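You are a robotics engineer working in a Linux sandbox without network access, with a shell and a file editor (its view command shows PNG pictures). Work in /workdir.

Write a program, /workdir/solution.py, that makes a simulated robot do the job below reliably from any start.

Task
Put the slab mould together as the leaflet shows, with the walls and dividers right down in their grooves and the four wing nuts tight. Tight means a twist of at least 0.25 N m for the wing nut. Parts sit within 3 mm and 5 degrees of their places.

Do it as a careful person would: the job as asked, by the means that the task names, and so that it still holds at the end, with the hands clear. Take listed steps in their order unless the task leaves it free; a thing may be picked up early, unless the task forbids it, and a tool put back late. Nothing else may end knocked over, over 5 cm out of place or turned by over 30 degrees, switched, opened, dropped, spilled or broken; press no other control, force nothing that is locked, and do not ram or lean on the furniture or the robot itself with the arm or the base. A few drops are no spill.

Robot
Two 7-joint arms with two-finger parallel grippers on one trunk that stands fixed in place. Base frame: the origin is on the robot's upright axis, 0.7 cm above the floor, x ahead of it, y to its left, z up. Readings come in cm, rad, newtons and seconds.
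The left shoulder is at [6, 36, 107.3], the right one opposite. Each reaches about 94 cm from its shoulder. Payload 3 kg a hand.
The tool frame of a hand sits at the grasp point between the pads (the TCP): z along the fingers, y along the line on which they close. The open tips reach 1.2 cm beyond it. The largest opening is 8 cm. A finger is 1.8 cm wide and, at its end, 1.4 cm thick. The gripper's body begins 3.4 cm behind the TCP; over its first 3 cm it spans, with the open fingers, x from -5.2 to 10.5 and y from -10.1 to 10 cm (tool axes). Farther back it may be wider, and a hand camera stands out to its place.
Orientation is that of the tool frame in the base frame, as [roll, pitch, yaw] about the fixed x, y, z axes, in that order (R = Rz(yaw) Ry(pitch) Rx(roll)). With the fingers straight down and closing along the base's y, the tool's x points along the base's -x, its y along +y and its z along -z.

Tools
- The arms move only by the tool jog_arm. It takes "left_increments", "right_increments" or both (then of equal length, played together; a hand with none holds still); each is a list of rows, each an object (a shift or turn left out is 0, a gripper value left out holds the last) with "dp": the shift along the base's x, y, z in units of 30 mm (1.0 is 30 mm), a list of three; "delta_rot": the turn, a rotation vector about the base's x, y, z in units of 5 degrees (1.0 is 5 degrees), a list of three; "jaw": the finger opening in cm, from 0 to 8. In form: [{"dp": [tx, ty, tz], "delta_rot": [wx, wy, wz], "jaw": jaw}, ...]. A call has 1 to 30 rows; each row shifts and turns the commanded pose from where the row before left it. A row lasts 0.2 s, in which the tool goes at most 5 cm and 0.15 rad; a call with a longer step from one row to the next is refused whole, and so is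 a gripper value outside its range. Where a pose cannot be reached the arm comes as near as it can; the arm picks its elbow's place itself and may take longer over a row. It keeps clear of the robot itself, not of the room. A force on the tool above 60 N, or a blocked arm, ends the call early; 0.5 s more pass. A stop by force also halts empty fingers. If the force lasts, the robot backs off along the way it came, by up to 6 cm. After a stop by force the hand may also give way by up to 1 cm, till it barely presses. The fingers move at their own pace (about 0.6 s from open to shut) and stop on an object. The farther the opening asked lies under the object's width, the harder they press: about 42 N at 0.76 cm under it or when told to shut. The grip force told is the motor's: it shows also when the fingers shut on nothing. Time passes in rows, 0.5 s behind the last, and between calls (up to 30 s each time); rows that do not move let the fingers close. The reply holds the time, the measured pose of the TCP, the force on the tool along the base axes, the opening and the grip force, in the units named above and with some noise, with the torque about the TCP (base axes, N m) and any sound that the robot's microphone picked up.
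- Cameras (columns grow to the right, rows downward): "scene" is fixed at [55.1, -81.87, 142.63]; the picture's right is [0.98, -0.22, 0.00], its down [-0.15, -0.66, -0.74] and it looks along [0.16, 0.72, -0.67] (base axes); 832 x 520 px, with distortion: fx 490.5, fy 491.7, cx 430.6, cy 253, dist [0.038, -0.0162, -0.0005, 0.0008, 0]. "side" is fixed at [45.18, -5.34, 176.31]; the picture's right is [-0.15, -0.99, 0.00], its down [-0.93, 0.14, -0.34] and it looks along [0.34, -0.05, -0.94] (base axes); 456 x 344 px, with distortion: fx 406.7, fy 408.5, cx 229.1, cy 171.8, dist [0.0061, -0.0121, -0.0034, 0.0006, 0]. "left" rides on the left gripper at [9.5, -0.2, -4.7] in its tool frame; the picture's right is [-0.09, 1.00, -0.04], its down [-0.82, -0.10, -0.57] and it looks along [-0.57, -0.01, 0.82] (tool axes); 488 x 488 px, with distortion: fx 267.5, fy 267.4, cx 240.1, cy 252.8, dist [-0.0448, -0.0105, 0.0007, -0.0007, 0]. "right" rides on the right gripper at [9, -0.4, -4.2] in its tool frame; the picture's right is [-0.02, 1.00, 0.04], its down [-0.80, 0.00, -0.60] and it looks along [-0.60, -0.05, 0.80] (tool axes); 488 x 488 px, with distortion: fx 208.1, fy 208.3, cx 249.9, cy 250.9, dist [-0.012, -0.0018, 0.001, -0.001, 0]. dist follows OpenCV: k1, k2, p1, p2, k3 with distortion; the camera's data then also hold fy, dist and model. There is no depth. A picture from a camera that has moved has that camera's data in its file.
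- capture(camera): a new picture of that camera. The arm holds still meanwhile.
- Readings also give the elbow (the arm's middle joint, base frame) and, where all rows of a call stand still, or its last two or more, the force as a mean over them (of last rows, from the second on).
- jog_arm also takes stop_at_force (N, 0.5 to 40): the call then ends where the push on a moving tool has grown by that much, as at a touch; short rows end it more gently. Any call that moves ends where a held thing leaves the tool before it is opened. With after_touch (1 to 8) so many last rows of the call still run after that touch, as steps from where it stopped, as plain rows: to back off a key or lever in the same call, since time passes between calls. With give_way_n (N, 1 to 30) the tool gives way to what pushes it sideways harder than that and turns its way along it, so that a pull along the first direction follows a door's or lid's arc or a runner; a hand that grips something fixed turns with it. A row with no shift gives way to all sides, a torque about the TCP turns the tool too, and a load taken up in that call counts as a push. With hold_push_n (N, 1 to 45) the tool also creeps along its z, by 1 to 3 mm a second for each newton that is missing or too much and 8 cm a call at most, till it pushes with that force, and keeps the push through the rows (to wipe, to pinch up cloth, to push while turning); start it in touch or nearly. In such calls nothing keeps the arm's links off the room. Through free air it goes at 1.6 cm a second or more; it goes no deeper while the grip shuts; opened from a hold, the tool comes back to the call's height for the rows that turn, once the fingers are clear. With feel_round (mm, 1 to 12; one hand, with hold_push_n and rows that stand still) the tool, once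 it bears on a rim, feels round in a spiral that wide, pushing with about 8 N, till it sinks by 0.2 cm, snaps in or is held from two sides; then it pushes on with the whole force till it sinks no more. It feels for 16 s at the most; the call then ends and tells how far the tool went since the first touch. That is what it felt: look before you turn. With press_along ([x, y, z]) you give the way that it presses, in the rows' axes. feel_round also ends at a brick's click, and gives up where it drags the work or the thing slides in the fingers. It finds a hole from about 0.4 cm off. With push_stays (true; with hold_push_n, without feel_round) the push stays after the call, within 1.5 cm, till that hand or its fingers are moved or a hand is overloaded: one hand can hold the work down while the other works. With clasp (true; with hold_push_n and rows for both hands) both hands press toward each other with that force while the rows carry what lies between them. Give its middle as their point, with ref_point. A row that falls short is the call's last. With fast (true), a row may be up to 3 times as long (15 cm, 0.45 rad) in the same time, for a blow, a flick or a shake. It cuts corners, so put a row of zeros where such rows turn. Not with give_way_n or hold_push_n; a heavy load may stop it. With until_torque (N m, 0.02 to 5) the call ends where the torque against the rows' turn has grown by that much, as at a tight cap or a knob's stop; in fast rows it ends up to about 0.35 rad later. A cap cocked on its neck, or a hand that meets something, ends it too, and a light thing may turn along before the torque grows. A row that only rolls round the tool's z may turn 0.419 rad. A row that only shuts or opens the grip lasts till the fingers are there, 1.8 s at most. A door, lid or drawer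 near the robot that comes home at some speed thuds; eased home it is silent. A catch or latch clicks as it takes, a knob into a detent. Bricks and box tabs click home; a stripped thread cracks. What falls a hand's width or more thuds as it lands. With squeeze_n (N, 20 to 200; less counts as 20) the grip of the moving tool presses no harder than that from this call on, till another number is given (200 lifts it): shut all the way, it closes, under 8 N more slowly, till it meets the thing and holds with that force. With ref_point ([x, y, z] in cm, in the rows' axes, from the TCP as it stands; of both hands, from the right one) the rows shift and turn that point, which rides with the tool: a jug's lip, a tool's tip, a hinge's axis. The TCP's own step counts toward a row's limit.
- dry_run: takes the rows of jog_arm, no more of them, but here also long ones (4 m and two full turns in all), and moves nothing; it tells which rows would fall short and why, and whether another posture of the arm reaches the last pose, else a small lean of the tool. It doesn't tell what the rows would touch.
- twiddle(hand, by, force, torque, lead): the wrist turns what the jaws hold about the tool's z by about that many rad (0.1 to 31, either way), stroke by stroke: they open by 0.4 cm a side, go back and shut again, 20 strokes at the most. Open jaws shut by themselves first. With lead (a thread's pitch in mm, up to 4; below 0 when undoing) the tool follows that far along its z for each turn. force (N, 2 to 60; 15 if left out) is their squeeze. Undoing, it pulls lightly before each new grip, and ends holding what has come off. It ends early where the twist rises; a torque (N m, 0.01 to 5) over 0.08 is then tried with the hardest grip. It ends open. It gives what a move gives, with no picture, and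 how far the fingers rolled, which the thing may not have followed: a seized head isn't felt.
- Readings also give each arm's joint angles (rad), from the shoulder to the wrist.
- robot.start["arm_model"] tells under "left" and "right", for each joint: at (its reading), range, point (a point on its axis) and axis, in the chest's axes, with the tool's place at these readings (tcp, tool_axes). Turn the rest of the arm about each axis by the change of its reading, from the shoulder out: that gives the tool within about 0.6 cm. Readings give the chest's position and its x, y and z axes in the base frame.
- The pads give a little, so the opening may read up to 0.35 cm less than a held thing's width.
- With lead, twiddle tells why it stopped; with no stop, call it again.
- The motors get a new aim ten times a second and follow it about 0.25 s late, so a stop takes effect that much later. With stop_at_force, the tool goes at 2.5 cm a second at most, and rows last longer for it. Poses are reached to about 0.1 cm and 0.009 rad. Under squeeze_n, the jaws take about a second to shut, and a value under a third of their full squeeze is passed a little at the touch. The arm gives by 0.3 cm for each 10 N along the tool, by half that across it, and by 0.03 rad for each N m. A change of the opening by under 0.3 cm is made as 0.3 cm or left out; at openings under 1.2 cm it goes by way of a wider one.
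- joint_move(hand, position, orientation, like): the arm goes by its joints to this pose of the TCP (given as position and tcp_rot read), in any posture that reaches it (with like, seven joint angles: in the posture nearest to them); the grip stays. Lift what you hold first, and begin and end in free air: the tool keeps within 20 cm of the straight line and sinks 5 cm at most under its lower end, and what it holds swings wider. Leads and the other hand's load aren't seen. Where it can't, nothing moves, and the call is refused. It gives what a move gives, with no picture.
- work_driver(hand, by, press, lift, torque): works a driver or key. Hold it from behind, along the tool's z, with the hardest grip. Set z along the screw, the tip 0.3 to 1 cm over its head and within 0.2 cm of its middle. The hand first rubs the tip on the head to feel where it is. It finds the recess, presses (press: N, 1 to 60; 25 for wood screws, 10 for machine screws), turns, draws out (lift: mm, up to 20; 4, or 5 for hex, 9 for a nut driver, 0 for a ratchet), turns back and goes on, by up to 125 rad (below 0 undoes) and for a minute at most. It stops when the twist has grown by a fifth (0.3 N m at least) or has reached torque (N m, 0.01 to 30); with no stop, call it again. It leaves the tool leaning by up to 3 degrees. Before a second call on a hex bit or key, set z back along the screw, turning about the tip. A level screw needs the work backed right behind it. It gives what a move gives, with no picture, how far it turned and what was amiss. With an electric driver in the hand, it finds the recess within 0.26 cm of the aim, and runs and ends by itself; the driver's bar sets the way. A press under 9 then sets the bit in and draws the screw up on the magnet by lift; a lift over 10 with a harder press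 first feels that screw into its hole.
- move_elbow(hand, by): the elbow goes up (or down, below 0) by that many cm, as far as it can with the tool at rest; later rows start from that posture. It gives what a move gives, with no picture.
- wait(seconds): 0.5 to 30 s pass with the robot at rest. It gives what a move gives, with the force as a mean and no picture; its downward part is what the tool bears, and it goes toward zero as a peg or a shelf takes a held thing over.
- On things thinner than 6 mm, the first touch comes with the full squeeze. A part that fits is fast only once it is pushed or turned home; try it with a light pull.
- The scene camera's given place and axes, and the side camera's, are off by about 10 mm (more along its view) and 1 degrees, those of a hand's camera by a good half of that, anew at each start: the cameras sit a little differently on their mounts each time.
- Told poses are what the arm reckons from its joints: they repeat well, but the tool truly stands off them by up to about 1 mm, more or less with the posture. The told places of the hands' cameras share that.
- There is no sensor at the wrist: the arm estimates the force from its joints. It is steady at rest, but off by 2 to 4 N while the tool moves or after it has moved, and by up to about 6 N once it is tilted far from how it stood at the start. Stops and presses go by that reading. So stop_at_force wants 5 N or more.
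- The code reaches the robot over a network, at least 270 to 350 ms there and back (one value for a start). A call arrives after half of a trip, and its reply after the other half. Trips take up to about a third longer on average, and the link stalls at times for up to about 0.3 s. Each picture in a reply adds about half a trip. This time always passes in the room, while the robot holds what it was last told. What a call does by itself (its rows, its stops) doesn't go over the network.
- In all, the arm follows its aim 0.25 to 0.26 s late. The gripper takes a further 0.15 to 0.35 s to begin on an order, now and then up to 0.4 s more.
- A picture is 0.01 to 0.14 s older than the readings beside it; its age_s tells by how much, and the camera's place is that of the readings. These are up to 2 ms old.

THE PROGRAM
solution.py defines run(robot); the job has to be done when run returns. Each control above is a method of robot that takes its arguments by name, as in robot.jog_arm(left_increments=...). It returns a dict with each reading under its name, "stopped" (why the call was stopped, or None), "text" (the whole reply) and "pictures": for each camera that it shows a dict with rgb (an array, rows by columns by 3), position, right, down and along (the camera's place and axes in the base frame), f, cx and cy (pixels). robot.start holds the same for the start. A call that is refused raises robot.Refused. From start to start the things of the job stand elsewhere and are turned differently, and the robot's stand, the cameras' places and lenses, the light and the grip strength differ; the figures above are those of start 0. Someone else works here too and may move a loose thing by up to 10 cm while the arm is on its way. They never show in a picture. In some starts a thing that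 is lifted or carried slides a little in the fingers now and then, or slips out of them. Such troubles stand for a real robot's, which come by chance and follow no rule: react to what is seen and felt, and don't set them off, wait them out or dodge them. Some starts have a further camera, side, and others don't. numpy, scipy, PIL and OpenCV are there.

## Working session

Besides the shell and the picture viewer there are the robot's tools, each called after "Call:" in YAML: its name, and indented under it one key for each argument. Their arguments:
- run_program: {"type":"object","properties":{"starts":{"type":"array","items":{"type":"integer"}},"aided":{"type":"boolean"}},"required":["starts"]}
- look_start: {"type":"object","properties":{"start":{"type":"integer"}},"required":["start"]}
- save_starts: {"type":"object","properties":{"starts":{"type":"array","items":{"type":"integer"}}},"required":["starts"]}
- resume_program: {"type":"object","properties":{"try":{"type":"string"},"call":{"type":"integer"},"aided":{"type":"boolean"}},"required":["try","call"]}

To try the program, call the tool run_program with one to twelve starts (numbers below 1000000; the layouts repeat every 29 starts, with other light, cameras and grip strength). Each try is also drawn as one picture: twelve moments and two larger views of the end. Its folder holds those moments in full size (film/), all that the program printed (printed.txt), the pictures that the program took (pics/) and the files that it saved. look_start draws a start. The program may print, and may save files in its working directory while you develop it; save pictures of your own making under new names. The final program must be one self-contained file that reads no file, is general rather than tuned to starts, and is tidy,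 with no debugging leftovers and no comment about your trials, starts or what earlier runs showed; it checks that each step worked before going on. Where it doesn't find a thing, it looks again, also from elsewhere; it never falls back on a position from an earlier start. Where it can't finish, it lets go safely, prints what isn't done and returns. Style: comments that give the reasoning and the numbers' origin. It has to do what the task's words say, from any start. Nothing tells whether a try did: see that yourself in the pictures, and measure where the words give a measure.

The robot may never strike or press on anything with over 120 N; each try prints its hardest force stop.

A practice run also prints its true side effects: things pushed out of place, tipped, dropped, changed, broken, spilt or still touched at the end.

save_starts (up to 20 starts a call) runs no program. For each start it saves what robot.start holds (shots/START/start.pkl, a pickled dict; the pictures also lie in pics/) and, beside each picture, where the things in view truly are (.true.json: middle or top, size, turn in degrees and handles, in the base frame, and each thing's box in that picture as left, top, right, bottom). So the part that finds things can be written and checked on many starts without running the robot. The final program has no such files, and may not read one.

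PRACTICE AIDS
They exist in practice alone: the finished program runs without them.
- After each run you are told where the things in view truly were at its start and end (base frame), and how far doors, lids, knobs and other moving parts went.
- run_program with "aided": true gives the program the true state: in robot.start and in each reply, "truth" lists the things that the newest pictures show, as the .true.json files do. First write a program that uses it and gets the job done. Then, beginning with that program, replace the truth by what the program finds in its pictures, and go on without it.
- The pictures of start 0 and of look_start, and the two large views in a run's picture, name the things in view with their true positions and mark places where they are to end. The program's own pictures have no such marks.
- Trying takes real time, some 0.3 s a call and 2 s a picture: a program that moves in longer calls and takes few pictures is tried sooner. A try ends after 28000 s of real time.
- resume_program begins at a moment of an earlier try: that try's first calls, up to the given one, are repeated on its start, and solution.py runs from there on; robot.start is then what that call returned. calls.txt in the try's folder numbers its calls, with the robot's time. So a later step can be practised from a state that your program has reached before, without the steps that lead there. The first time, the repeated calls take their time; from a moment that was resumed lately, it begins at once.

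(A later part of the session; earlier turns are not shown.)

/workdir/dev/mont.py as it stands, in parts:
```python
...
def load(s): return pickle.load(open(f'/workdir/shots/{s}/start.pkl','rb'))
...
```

View /workdir/dev/m0.png

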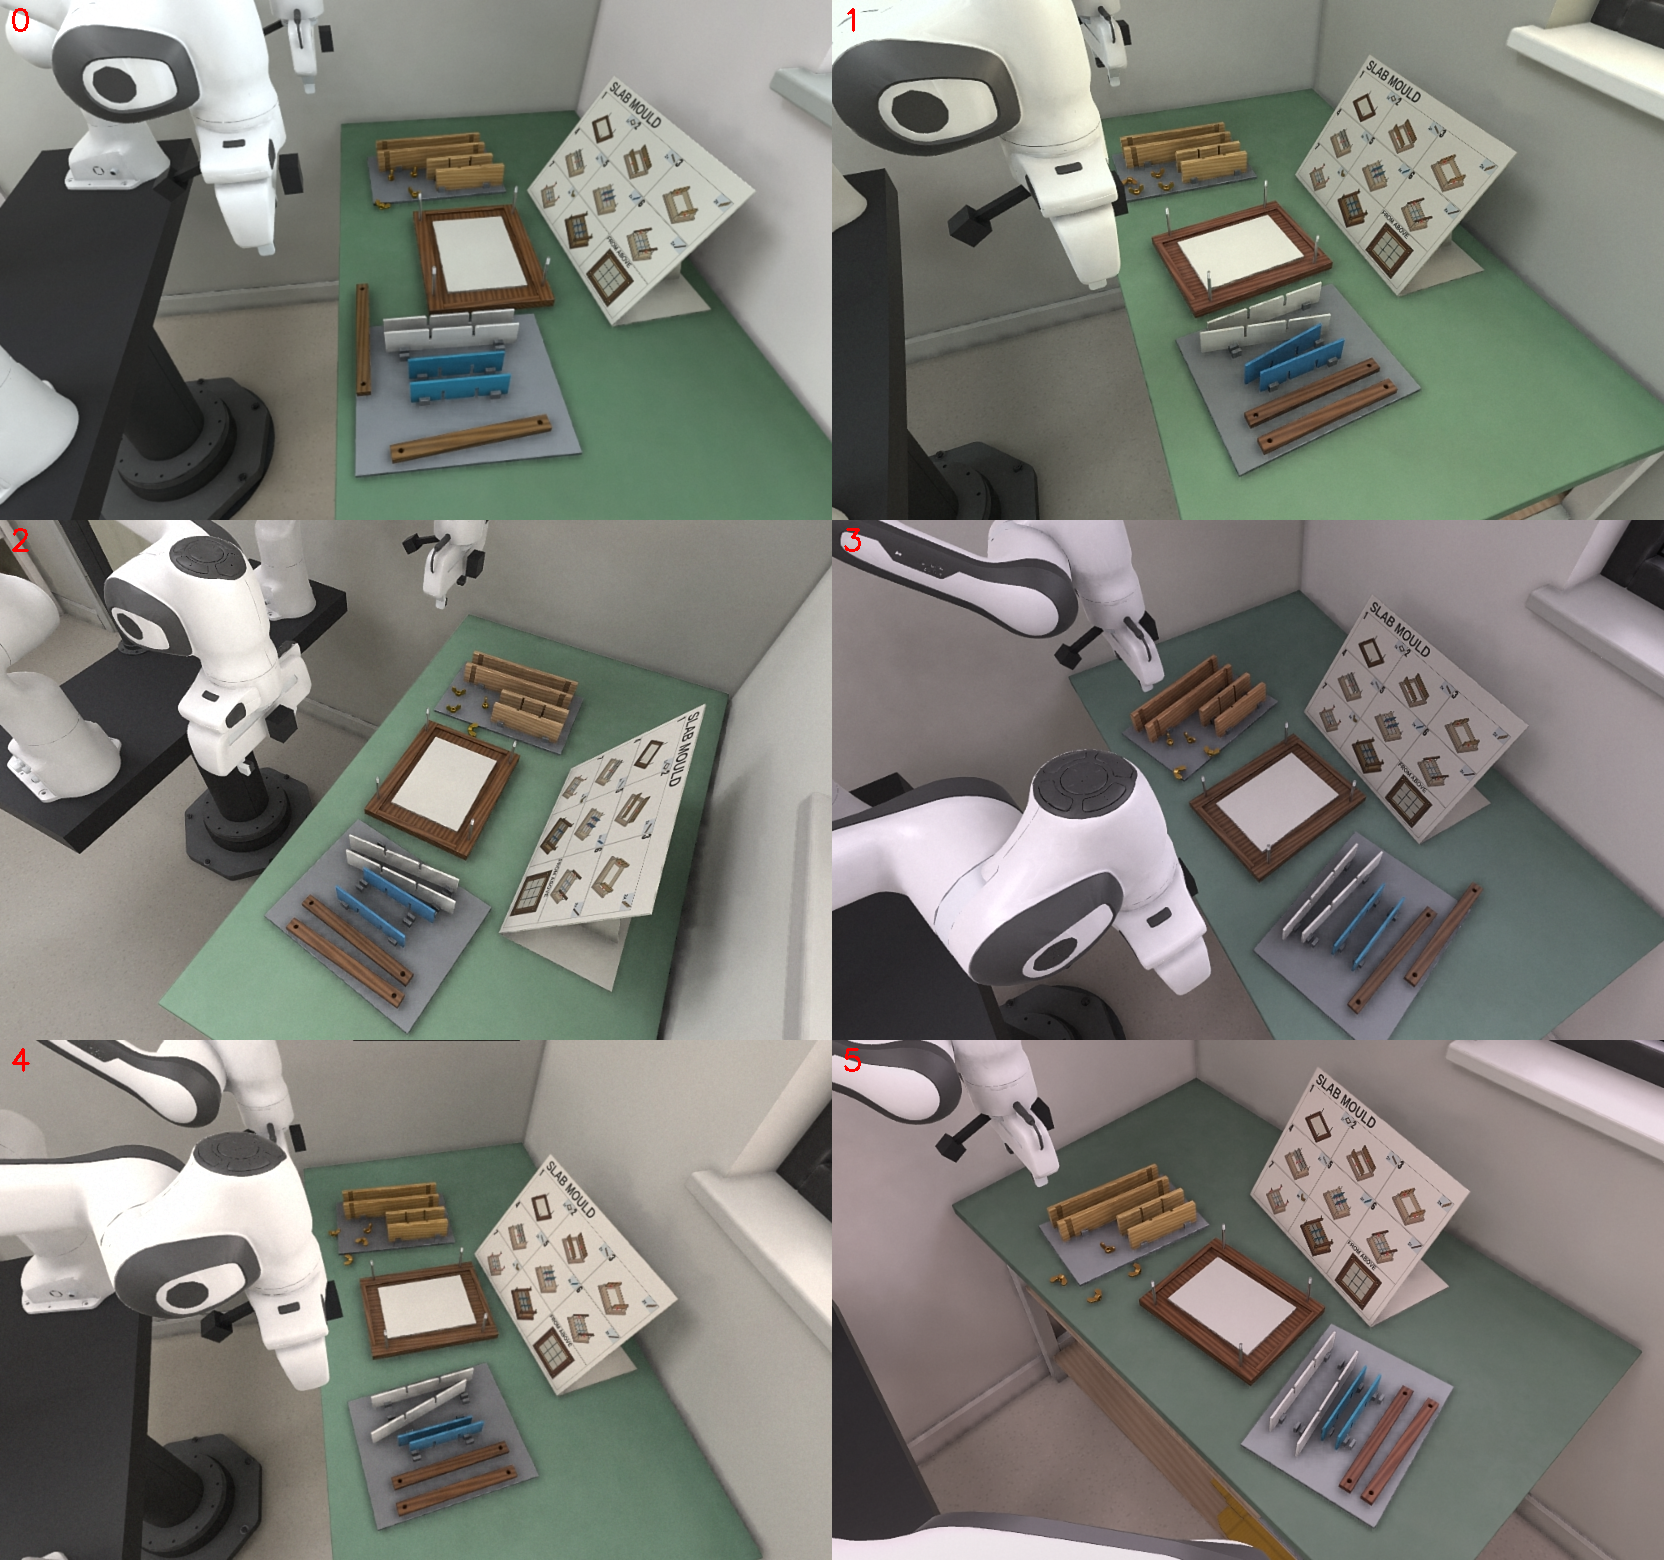

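View /workdir/dev/m1.png

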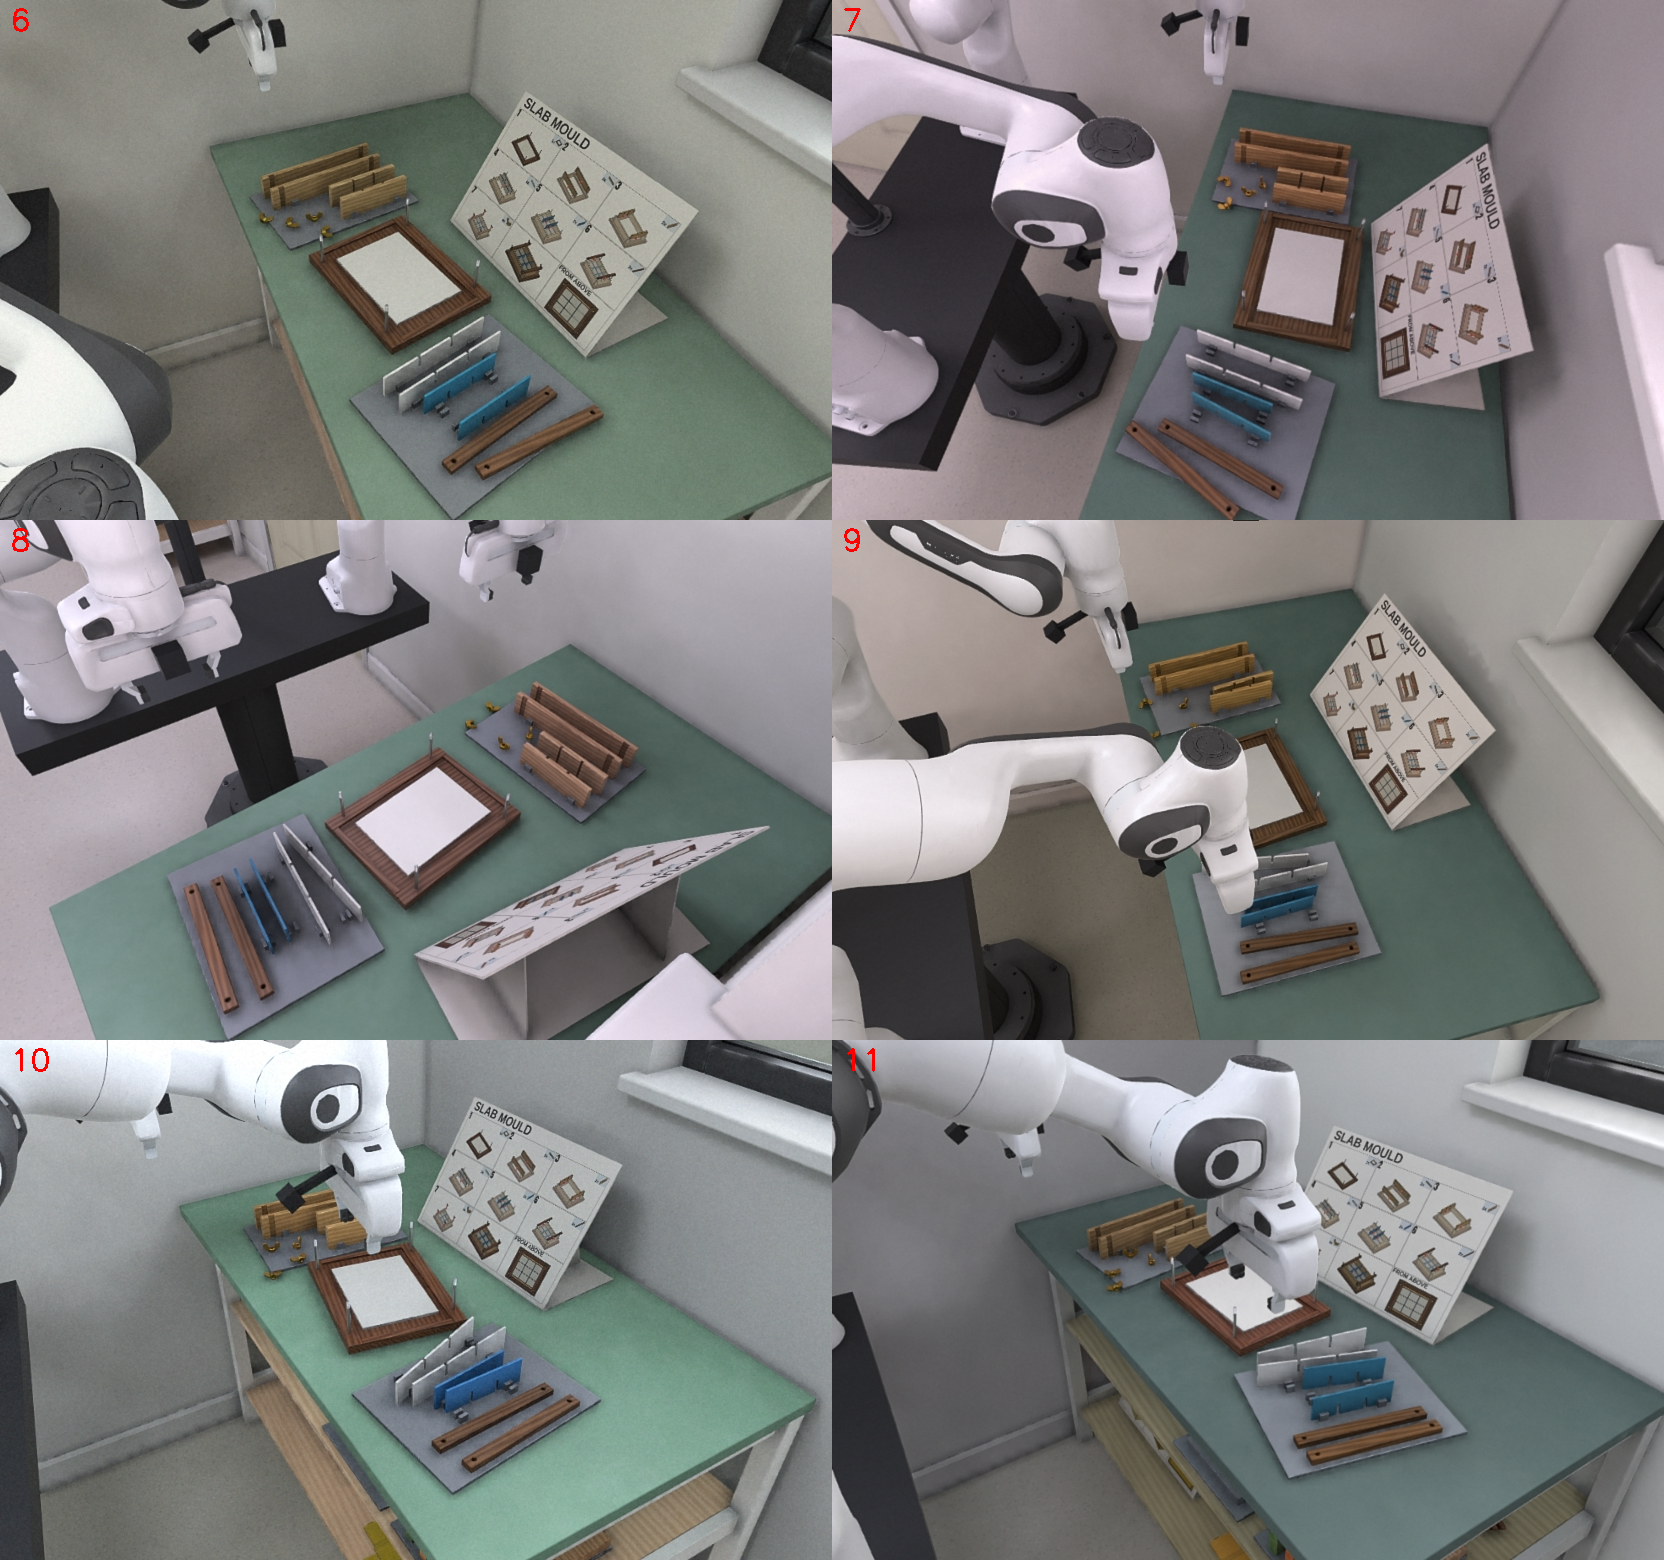

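View /workdir/dev/m2.png

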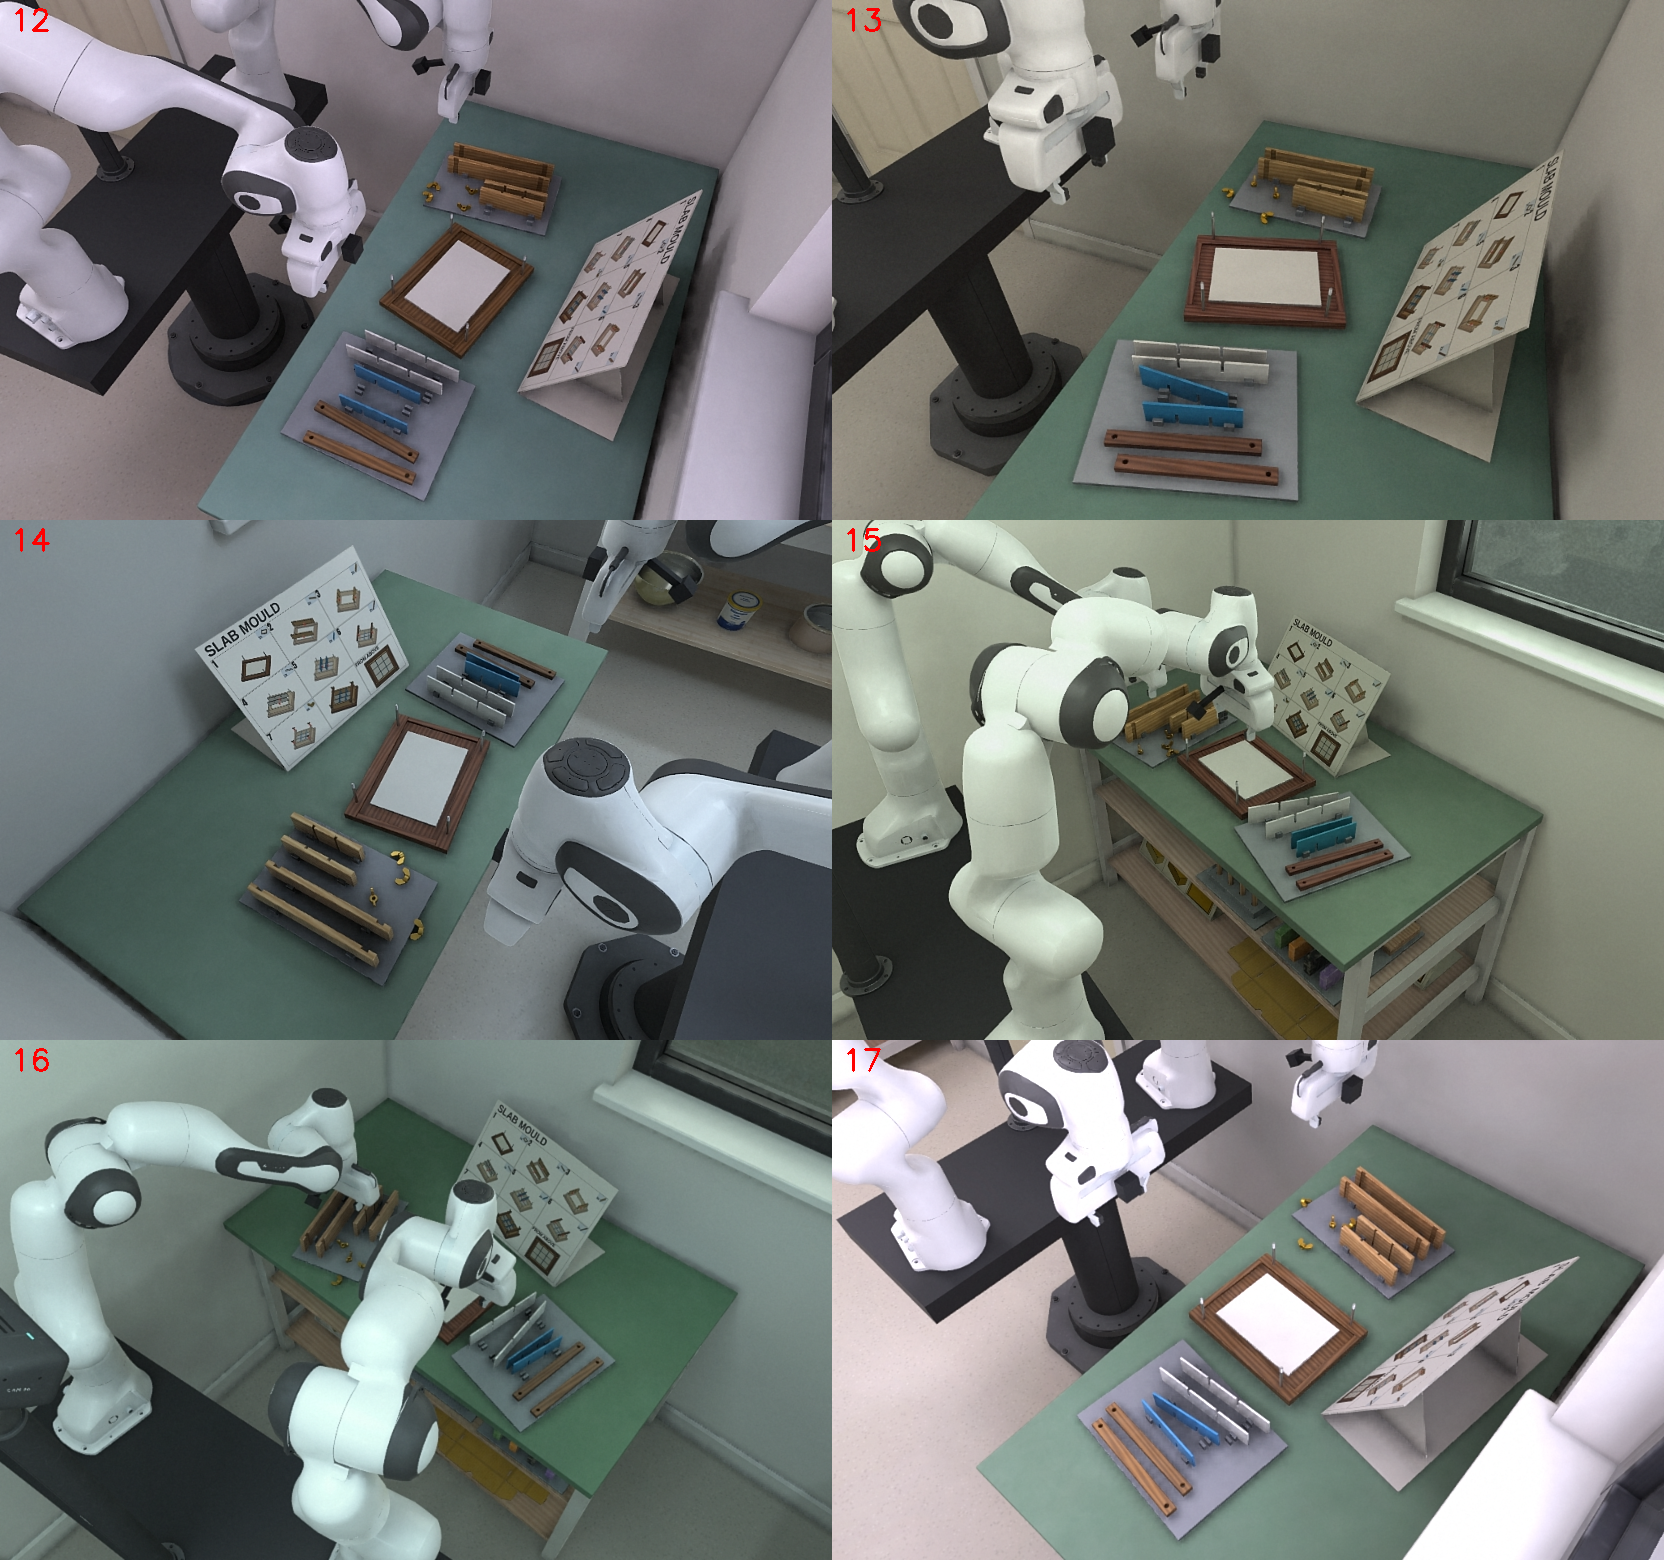

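Call:
save_starts:
  starts: [20,21,22,23,24,25,26,27,28,29,30,31,32,33,34,58,59,60,1000,5001]

```text
shots/20: start.pkl, pics/000_scene.true.json, pics/000_right.true.json, pics/000_left.true.json, pics/000_side.true.json
shots/21: start.pkl, pics/000_scene.true.json, pics/000_right.true.json, pics/000_left.true.json, pics/000_side.true.json
shots/22: start.pkl, pics/000_scene.true.json, pics/000_right.true.json, pics/000_left.true.json, pics/000_side.true.json
shots/23: start.pkl, pics/000_scene.true.json, pics/000_right.true.json, pics/000_left.true.json, pics/000_side.true.json
shots/24: start.pkl, pics/000_scene.true.json, pics/000_right.true.json, pics/000_left.true.json, pics/000_side.true.json
shots/25: start.pkl, pics/000_scene.true.json, pics/000_right.true.json, pics/000_left.true.json, pics/000_side.true.json
shots/26: start.pkl, pics/000_scene.true.json, pics/000_right.true.json, pics/000_left.true.json, pics/000_side.true.json
shots/27: start.pkl, pics/000_scene.true.json, pics/000_right.true.json, pics/000_left.true.json, pics/000_side.true.json
shots/28: start.pkl, pics/000_scene.true.json, pics/000_right.true.json, pics/000_left.true.json, pics/000_side.true.json
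shots/29: start.pkl, pics/000_scene.true.json, pics/000_right.true.json, pics/000_left.true.json, pics/000_side.true.json
shots/30: start.pkl, pics/000_scene.true.json, pics/000_right.true.json, pics/000_left.true.json, pics/000_side.true.json
shots/31: start.pkl, pics/000_scene.true.json, pics/000_right.true.json, pics/000_left.true.json, pics/000_side.true.json
shots/32: start.pkl, pics/000_scene.true.json, pics/000_right.true.json, pics/000_left.true.json, pics/000_side.true.json
shots/33: start.pkl, pics/000_scene.true.json, pics/000_right.true.json, pics/000_left.true.json, pics/000_side.true.json
shots/34: start.pkl, pics/000_scene.true.json, pics/000_right.true.json, pics/000_left.true.json, pics/000_side.true.json
shots/58: start.pkl, pics/000_scene.true.json, pics/000_right.true.json, pics/000_left.true.json, pics/000_side.true.json
shots/59: start.pkl, pics/000_scene.true.json, pics/000_right.true.json, pics/000_left.true.json, pics/000_side.true.json
shots/60: start.pkl, pics/000_scene.true.json, pics/000_right.true.json, pics/000_left.true.json, pics/000_side.true.json
shots/1000: start.pkl, pics/000_scene.true.json, pics/000_right.true.json, pics/000_left.true.json, pics/000_side.true.json
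shots/5001: start.pkl, pics/000_scene.true.json, pics/000_right.true.json, pics/000_left.true.json, pics/000_side.true.json
```

```bash
cd /workdir && cat > dev/lay.py <<'E'
import json,glob,numpy as np,cv2,pickle
from PIL import Image
def things(s):
    th={}
    for f in glob.glob(f'/workdir/shots/{s}/pics/*.true.json'):
        for t in json.load(open(f))['things']:
            th[(t['name'],tuple(t['centre']))]=t
    return [th[k] for k in sorted(th)]
if __name__=='__main__':
    col={'slab':(120,60,20),'long m':(220,160,60),'short m':(220,160,60),'long w':(0,0,0),'short b':(0,100,255),'clamp':(160,80,40),'wing':(255,0,0),'div':(180,180,180),'wall':(180,180,180)}
    S=sorted(int(x.split('/')[-1]) for x in glob.glob('/workdir/shots/*'))
    ims=[]
    k=3.2
    for s in S:
        im=np.full((190,380,3),255,np.uint8)
        T=things(s)
        for t in T:
            c=[v for n,v in col.items() if t['name'].startswith(n)]
            c=c[0] if c else (0,200,0)
            if t['name']=='wing nut' and t['tilt']==0: c=(0,160,0)
            a=np.radians(t['yaw']);u=np.array([np.cos(a),np.sin(a)]);v=np.array([-u[1],u[0]])
            P=np.array([np.array(t['centre'][:2])+i*u*t['size'][0]/2+j*v*t['size'][1]/2 for i,j in((1,1),(1,-1),(-1,-1),(-1,1))])
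            q=np.c_[(55-P[:,1])*k,(104-P[:,0])*k]
            cv2.polylines(im,[np.int32(q*16)],True,c,1,cv2.LINE_AA,4)
        cv2.putText(im,str(s),(5,20),0,.6,(255,0,0),1)
        ims.append(im)
        b=[t for t in T if t['name'].startswith('slab')][0]
        d=pickle.load(open(f'/workdir/shots/{s}/start.pkl','rb'))
        print(s,len(T),b['centre'],b['size'],b['yaw'],b['foot_top_z'],[t['tilt'] for t in T if t['name']=='wing nut'],[(t['name'],t['tilt']) for t in T if t['tilt'] and t['name']!='wing nut'],d['left_position'],d['right_position'])
    while len(ims)%4: ims.append(ims[0]*0)
    Image.fromarray(np.vstack([np.hstack(ims[i:i+4]) for i in range(0,len(ims),4)])).save('/workdir/dev/lay.png')
    print(set(t['name'] for s in S for t in things(s)))
E
python3 dev/lay.py
```

```text
0 16 [79.1, -11.7, 78.0] [29.0, 22.8, 9.3] -95.0 [73.3, 82.6] [90, 0, 0, 0] [] [51.25, 12.92, 103.21] [44.87, -29.11, 101.88]
1 16 [73.9, -12.9, 79.2] [27.8, 21.8, 8.9] 0.0 [74.7, 83.7] [90, 0, 0, 0] [] [62.39, 23.09, 100.01] [44.67, -32.47, 103.37]
2 16 [74.9, -2.9, 79.5] [28.7, 22.5, 9.2] -89.0 [74.9, 84.1] [0, 0, 0, 90] [] [61.8, 21.86, 103.49] [56.25, -29.72, 104.13]
3 16 [77.9, -3.8, 78.2] [29.1, 22.8, 9.3] -175.0 [73.5, 82.8] [90, 0, 0, 90] [] [62.26, 17.79, 103.31] [44.24, -26.24, 105.7]
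4 16 [80.3, 2.0, 79.4] [28.2, 22.1, 9.0] 174.0 [74.9, 83.9] [90, 90, 90, 0] [] [57.03, 22.6, 104.65] [55.28, -21.84, 110.23]
5 16 [75.2, -1.2, 77.6] [27.4, 21.5, 8.8] -78.0 [73.2, 82.0] [90, 90, 0, 90] [] [51.9, 19.62, 106.59] [36.26, -65.1, 101.08]
6 16 [77.1, -1.5, 77.9] [28.5, 22.3, 9.1] -75.0 [73.3, 82.4] [80, 90, 0, 90] [] [60.61, 28.06, 105.09] [35.72, -65.68, 102.43]
7 16 [80.9, -4.6, 79.0] [30.5, 23.9, 9.8] 83.0 [74.1, 83.9] [90, 89, 0, 0] [] [60.31, 23.89, 105.82] [56.65, -28.48, 105.11]
8 16 [74.1, 7.3, 78.3] [28.2, 22.1, 9.1] 98.0 [73.8, 82.9] [95, 90, 0, 0] [] [56.98, 36.49, 103.95] [54.38, -21.11, 106.98]
9 16 [77.8, 0.1, 79.5] [28.2, 22.1, 9.0] -90.0 [75.0, 84.0] [90, 92, 0, 90] [] [56.02, 19.04, 107.18] [58.83, -29.57, 104.48]
10 16 [81.6, 12.9, 77.9] [29.4, 23.0, 9.4] -95.0 [73.2, 82.6] [90, 0, 90, 0] [] [45.53, 31.76, 105.79] [67.29, -12.62, 106.15]
11 16 [81.6, 3.6, 79.5] [27.9, 21.9, 9.0] -86.0 [75.0, 83.9] [90, 90, 0, 0] [] [48.52, 28.52, 103.61] [61.57, -30.73, 105.06]
12 16 [75.2, -1.3, 78.2] [27.4, 21.5, 8.8] -105.0 [73.8, 82.6] [90, 90, 0, 0] [] [64.95, 25.73, 101.27] [59.15, -21.72, 100.84]
13 16 [76.8, 4.7, 78.6] [28.0, 21.9, 9.0] -163.0 [74.1, 83.1] [90, 0, 0, 93] [] [55.69, 21.72, 103.28] [56.18, -15.51, 105.81]
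14 16 [75.7, 5.1, 78.7] [28.7, 22.5, 9.2] -79.0 [74.1, 83.3] [90, 90, 0, 90] [] [45.55, 24.62, 99.71] [55.66, -21.84, 109.2]
15 16 [77.9, 7.6, 78.7] [30.0, 23.5, 9.6] -91.0 [73.9, 83.5] [0, 90, 0, 0] [] [60.0, 25.73, 99.07] [60.41, -13.12, 107.07]
16 16 [73.0, -9.1, 77.7] [28.5, 22.4, 9.2] 78.0 [73.1, 82.3] [90, 0, 90, 0] [] [64.63, 13.07, 101.97] [53.12, -26.4, 108.2]
17 16 [73.4, -4.1, 78.8] [28.3, 22.2, 9.1] -3.0 [74.3, 83.4] [90, 90, 0, 90] [] [60.69, 25.13, 104.67] [51.2, -19.37, 106.91]
18 16 [78.2, 8.7, 77.7] [28.6, 22.4, 9.2] -94.0 [73.1, 82.2] [0, 90, 0, 82] [] [57.33, 35.3, 104.18] [52.99, -14.05, 103.48]
19 16 [77.7, -8.9, 78.7] [28.3, 22.1, 9.1] -86.0 [74.2, 83.3] [0, 0, 0, 90] [] [49.72, 18.71, 102.68] [51.22, -24.1, 105.48]
20 16 [82.0, 2.3, 79.0] [28.7, 22.5, 9.2] -85.0 [74.4, 83.6] [88, 90, 0, 0] [] [49.94, 22.39, 102.44] [65.49, -22.2, 109.03]
21 16 [79.6, -10.6, 79.1] [27.9, 21.9, 8.9] -93.0 [74.6, 83.5] [90, 90, 90, 0] [] [61.74, 14.14, 106.61] [50.14, -25.77, 103.67]
22 16 [78.1, -5.0, 77.6] [27.9, 21.9, 8.9] -108.0 [73.1, 82.0] [0, 0, 0, 0] [] [66.15, 21.14, 98.89] [61.14, -26.93, 103.89]
23 16 [73.8, -3.0, 79.4] [28.1, 22.0, 9.0] -87.0 [74.9, 83.9] [83, 90, 90, 0] [] [48.69, 23.42, 100.83] [56.6, -21.77, 104.13]
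24 16 [79.3, 6.2, 78.7] [30.0, 23.5, 9.6] -97.0 [73.9, 83.6] [0, 0, 0, 0] [] [54.28, 25.41, 106.01] [55.89, -16.38, 101.8]
25 16 [81.5, 0.1, 78.0] [30.0, 23.5, 9.6] 169.0 [73.2, 82.9] [90, 90, 0, 0] [] [57.32, 27.16, 101.91] [55.92, -19.21, 97.93]
26 16 [77.6, 7.2, 79.2] [30.2, 23.7, 9.7] -85.0 [74.4, 84.1] [90, 90, 0, 0] [] [60.31, 32.13, 105.06] [56.68, -15.73, 106.69]
27 16 [82.3, -10.4, 78.8] [28.2, 22.1, 9.0] 6.0 [74.3, 83.3] [90, 0, 90, 90] [] [57.28, 16.93, 101.7] [58.47, -27.07, 104.62]
28 16 [79.7, 7.3, 79.0] [28.4, 22.2, 9.1] -90.0 [74.4, 83.5] [90, 0, 0, 0] [] [53.95, 33.72, 101.54] [53.95, -17.12, 109.19]
29 16 [79.1, -11.7, 78.0] [29.0, 22.8, 9.3] -95.0 [73.3, 82.6] [90, 0, 0, 0] [] [64.61, 11.18, 108.54] [48.13, -30.79, 100.11]
30 16 [73.9, -12.9, 79.2] [27.8, 21.8, 8.9] 0.0 [74.7, 83.7] [90, 0, 0, 0] [] [61.11, 14.84, 100.16] [46.91, -30.72, 101.68]
31 16 [74.9, -2.9, 79.5] [28.7, 22.5, 9.2] -89.0 [74.9, 84.1] [0, 0, 0, 90] [] [59.67, 28.26, 107.74] [49.61, -24.86, 107.14]
32 16 [77.9, -3.8, 78.2] [29.1, 22.8, 9.3] -175.0 [73.5, 82.8] [90, 0, 0, 90] [] [54.42, 17.97, 106.41] [45.34, -27.77, 108.18]
33 16 [80.3, 2.0, 79.4] [28.2, 22.1, 9.0] 174.0 [74.9, 83.9] [90, 90, 90, 0] [] [46.71, 24.9, 101.98] [63.28, -27.55, 108.3]
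34 16 [75.2, -1.2, 77.6] [27.4, 21.5, 8.8] -78.0 [73.2, 82.0] [90, 90, 0, 90] [] [53.58, 24.58, 106.54] [53.45, -26.69, 107.45]
58 16 [79.1, -11.7, 78.0] [29.0, 22.8, 9.3] -95.0 [73.3, 82.6] [90, 0, 0, 0] [] [50.87, 15.5, 105.44] [32.55, -68.6, 99.14]
59 16 [73.9, -12.9, 79.2] [27.8, 21.8, 8.9] 0.0 [74.7, 83.7] [90, 0, 0, 0] [] [66.31, 15.17, 107.82] [47.44, -23.26, 105.53]
60 16 [74.9, -2.9, 79.5] [28.7, 22.5, 9.2] -89.0 [74.9, 84.1] [0, 0, 0, 90] [] [50.43, 16.74, 109.63] [53.24, -28.17, 106.54]
1000 16 [75.7, 5.1, 78.7] [28.7, 22.5, 9.2] -79.0 [74.1, 83.3] [82, 90, 0, 89] [] [49.68, 23.83, 99.31] [59.51, -15.29, 102.42]
5001 16 [76.8, 4.7, 78.6] [28.0, 21.9, 9.0] -163.0 [74.1, 83.1] [90, 0, 90, 0] [] [57.22, 25.44, 101.69] [51.7, -13.13, 99.62]
{'long mould wall', 'short blue divider', 'wing nut', 'short mould wall', 'slab mould base', 'divider board', 'long white divider', 'clamp bar', 'wall board'}
```

View /workdir/dev/lay.png

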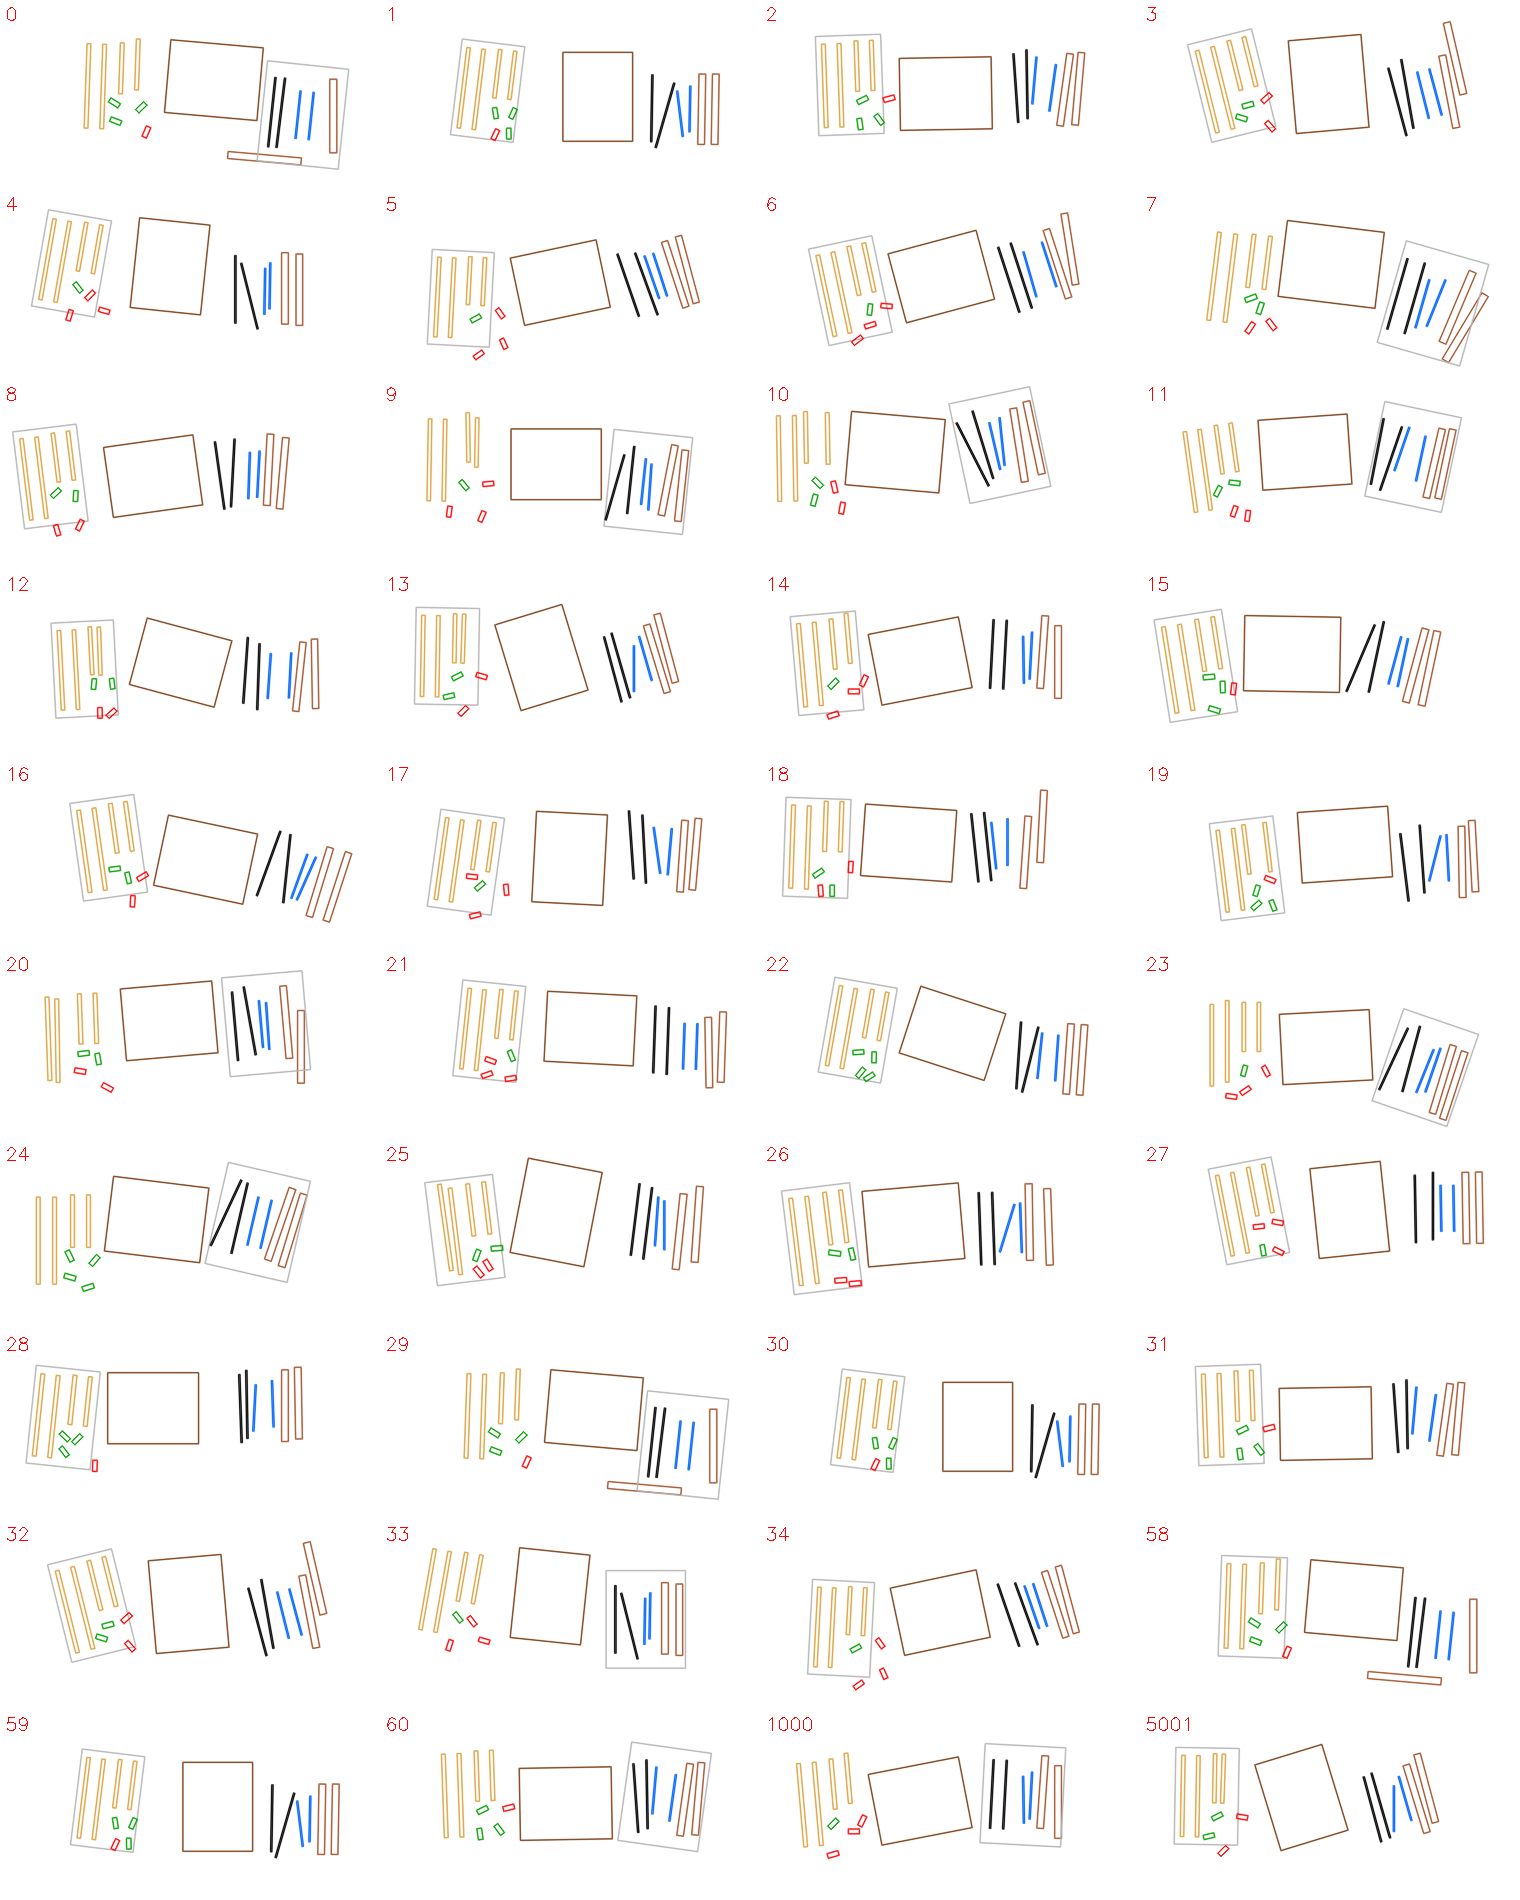

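```bash
cd /workdir && cat > dev/lib0.py <<'E'
import time, pickle
import numpy as np, cv2
from scipy.spatial.transform import Rotation as Rot
DOWN=np.diag([-1.,1,-1])
def Rz(a): return Rot.from_rotvec([0,0,np.radians(a)]).as_matrix()
def Ry(a): return Rot.from_rotvec([0,np.radians(a),0]).as_matrix()
def Rx(a): return Rot.from_rotvec([np.radians(a),0,0]).as_matrix()
def ori(yaw=0,lean=0): return Rz(yaw)@Ry(-lean)@DOWN
class Bot:
    def __init__(s,robot):
        s.r=robot; s.last=robot.start; s.shots=[]; s.truth=robot.start.get('truth')
    def upd(s,r):
        s.last=r
        if r.get('truth'): s.truth=r['truth']
        return r
    def p(s,h): return np.array(s.last[h+'_position'],float)
    def R(s,h): return Rot.from_euler('xyz',s.last[h+'_tcp_rot']).as_matrix()
    def F(s,h): return np.array(s.last[h+'_ft_force'],float)
    def show(s,h,tag=''):
        r=s.last
        print(tag,'t',r['t'],h,r[h+'_position'],r[h+'_tcp_rot'],'F',r[h+'_ft_force'],'T',r[h+'_wrist_torque'],'w',r[h+'_gripper_width'],r[h+'_grip_force'],'stop:',r['stopped'])
    def go(s,h,p=None,R=None,jaw=None,step=4.,**kw):
        p0,R0=s.p(h),s.R(h)
        d=np.zeros(3) if p is None else np.array(p,float)-p0
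        w=np.zeros(3) if R is None else Rot.from_matrix(R@R0.T).as_rotvec()
        n=int(max(1,np.ceil(np.linalg.norm(d)/step),np.ceil(np.linalg.norm(w)/.14)))
        row={'dp':list(d/n/3),'delta_rot':list(np.degrees(w)/n/5)}
        if jaw is not None: row['jaw']=jaw
        while n>0:
            r=s.upd(s.r.jog_arm(**{h+'_increments':[row]*min(n,30)},**kw)); n-=30
            if r['stopped']: break
        return r
    def by(s,h,d,**kw): return s.go(h,s.p(h)+np.array(d),**kw)
    def cap(s,c,tag=''):
        r=s.r.capture(camera=c)
        pic=dict(r['pictures'][c]); pic['tag']=tag; pic['cam']=c; pic['truth']=r.get('truth')
        if r.get('truth'): s.truth=r['truth']
        if c in('left','right'): pic['tcp']=s.p(c); pic['R']=s.R(c)
        s.shots.append(pic); return r
    def save(s): pickle.dump(s.shots,open('shots.pkl','wb'))
E
cat > dev/e1.py <<'E'
def run(robot):
    b=Bot(robot)
    print(robot.start.get('truth'))
    t=time.time()
    r=b.go('left',[70,20,100],ori(0,-20)); print(time.time()-t, r.keys(), r['text'], list(r['pictures']))
    t=time.time()
    r=b.cap('left'); print(time.time()-t, r.keys(), r['text'])
    b.go('left',[72,20,86],ori(0,0)); b.show('left'); b.cap('left')
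    b.go('left',[64,10,79],ori(0,0)); b.show('left'); b.cap('left')
    b.go('left',[64,10,90]); 
    b.go('left',[68,24,84],ori(60,0)); b.show('left'); b.cap('left')
    b.go('left',[78,22,84],ori(90,0)); b.show('left'); b.cap('left')
    b.go('left',[83,14,84],ori(90,0)); b.show('left'); b.cap('left')
    b.go('left',[75,20,90],ori(0,0));
    b.go('left',[82,14,84],ori(-90,0)); b.show('left'); b.cap('left')
    b.go('left',[74,22,84],ori(-90,0)); b.show('left'); b.cap('left')
    b.go('left',[70,10,95],ori(0,0));
    b.go('left',[72,0,85],ori(0,0)); b.show('left'); b.cap('left')
    b.go('left',[72,0,85],ori(-90,0)); b.show('left'); b.cap('left')
    b.go('left',[72,-5,95],ori(0,0)); b.show('left'); b.cap('left')
    b.go('left',[83,-3,96],ori(-5,25)); b.show('left'); b.cap('left');print(b.last['text'])
    b.go('left',[84,-3,90],ori(-5,30)); b.show('left'); b.cap('left');print(b.last['text'])
    b.go('left',[55,30,100],ori(0,0))
    b.go('right',[70,-36,95],ori(0,-20)); b.show('right'); b.cap('right')
    b.go('right',[68,-38,83],ori(90,0)); b.show('right'); b.cap('right')
    b.go('right',[70,-30,95],ori(0,0));
    b.go('right',[88,-17,96],ori(0,25)); b.show('right'); b.cap('right')
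    b.go('right',[89,-17,88],ori(0,30)); b.show('right'); b.cap('right')
    b.go('right',[55,-30,100],ori(0,0))
    b.save()
E
cat dev/lib0.py dev/e1.py > solution.py
```

```text
(no output)
```

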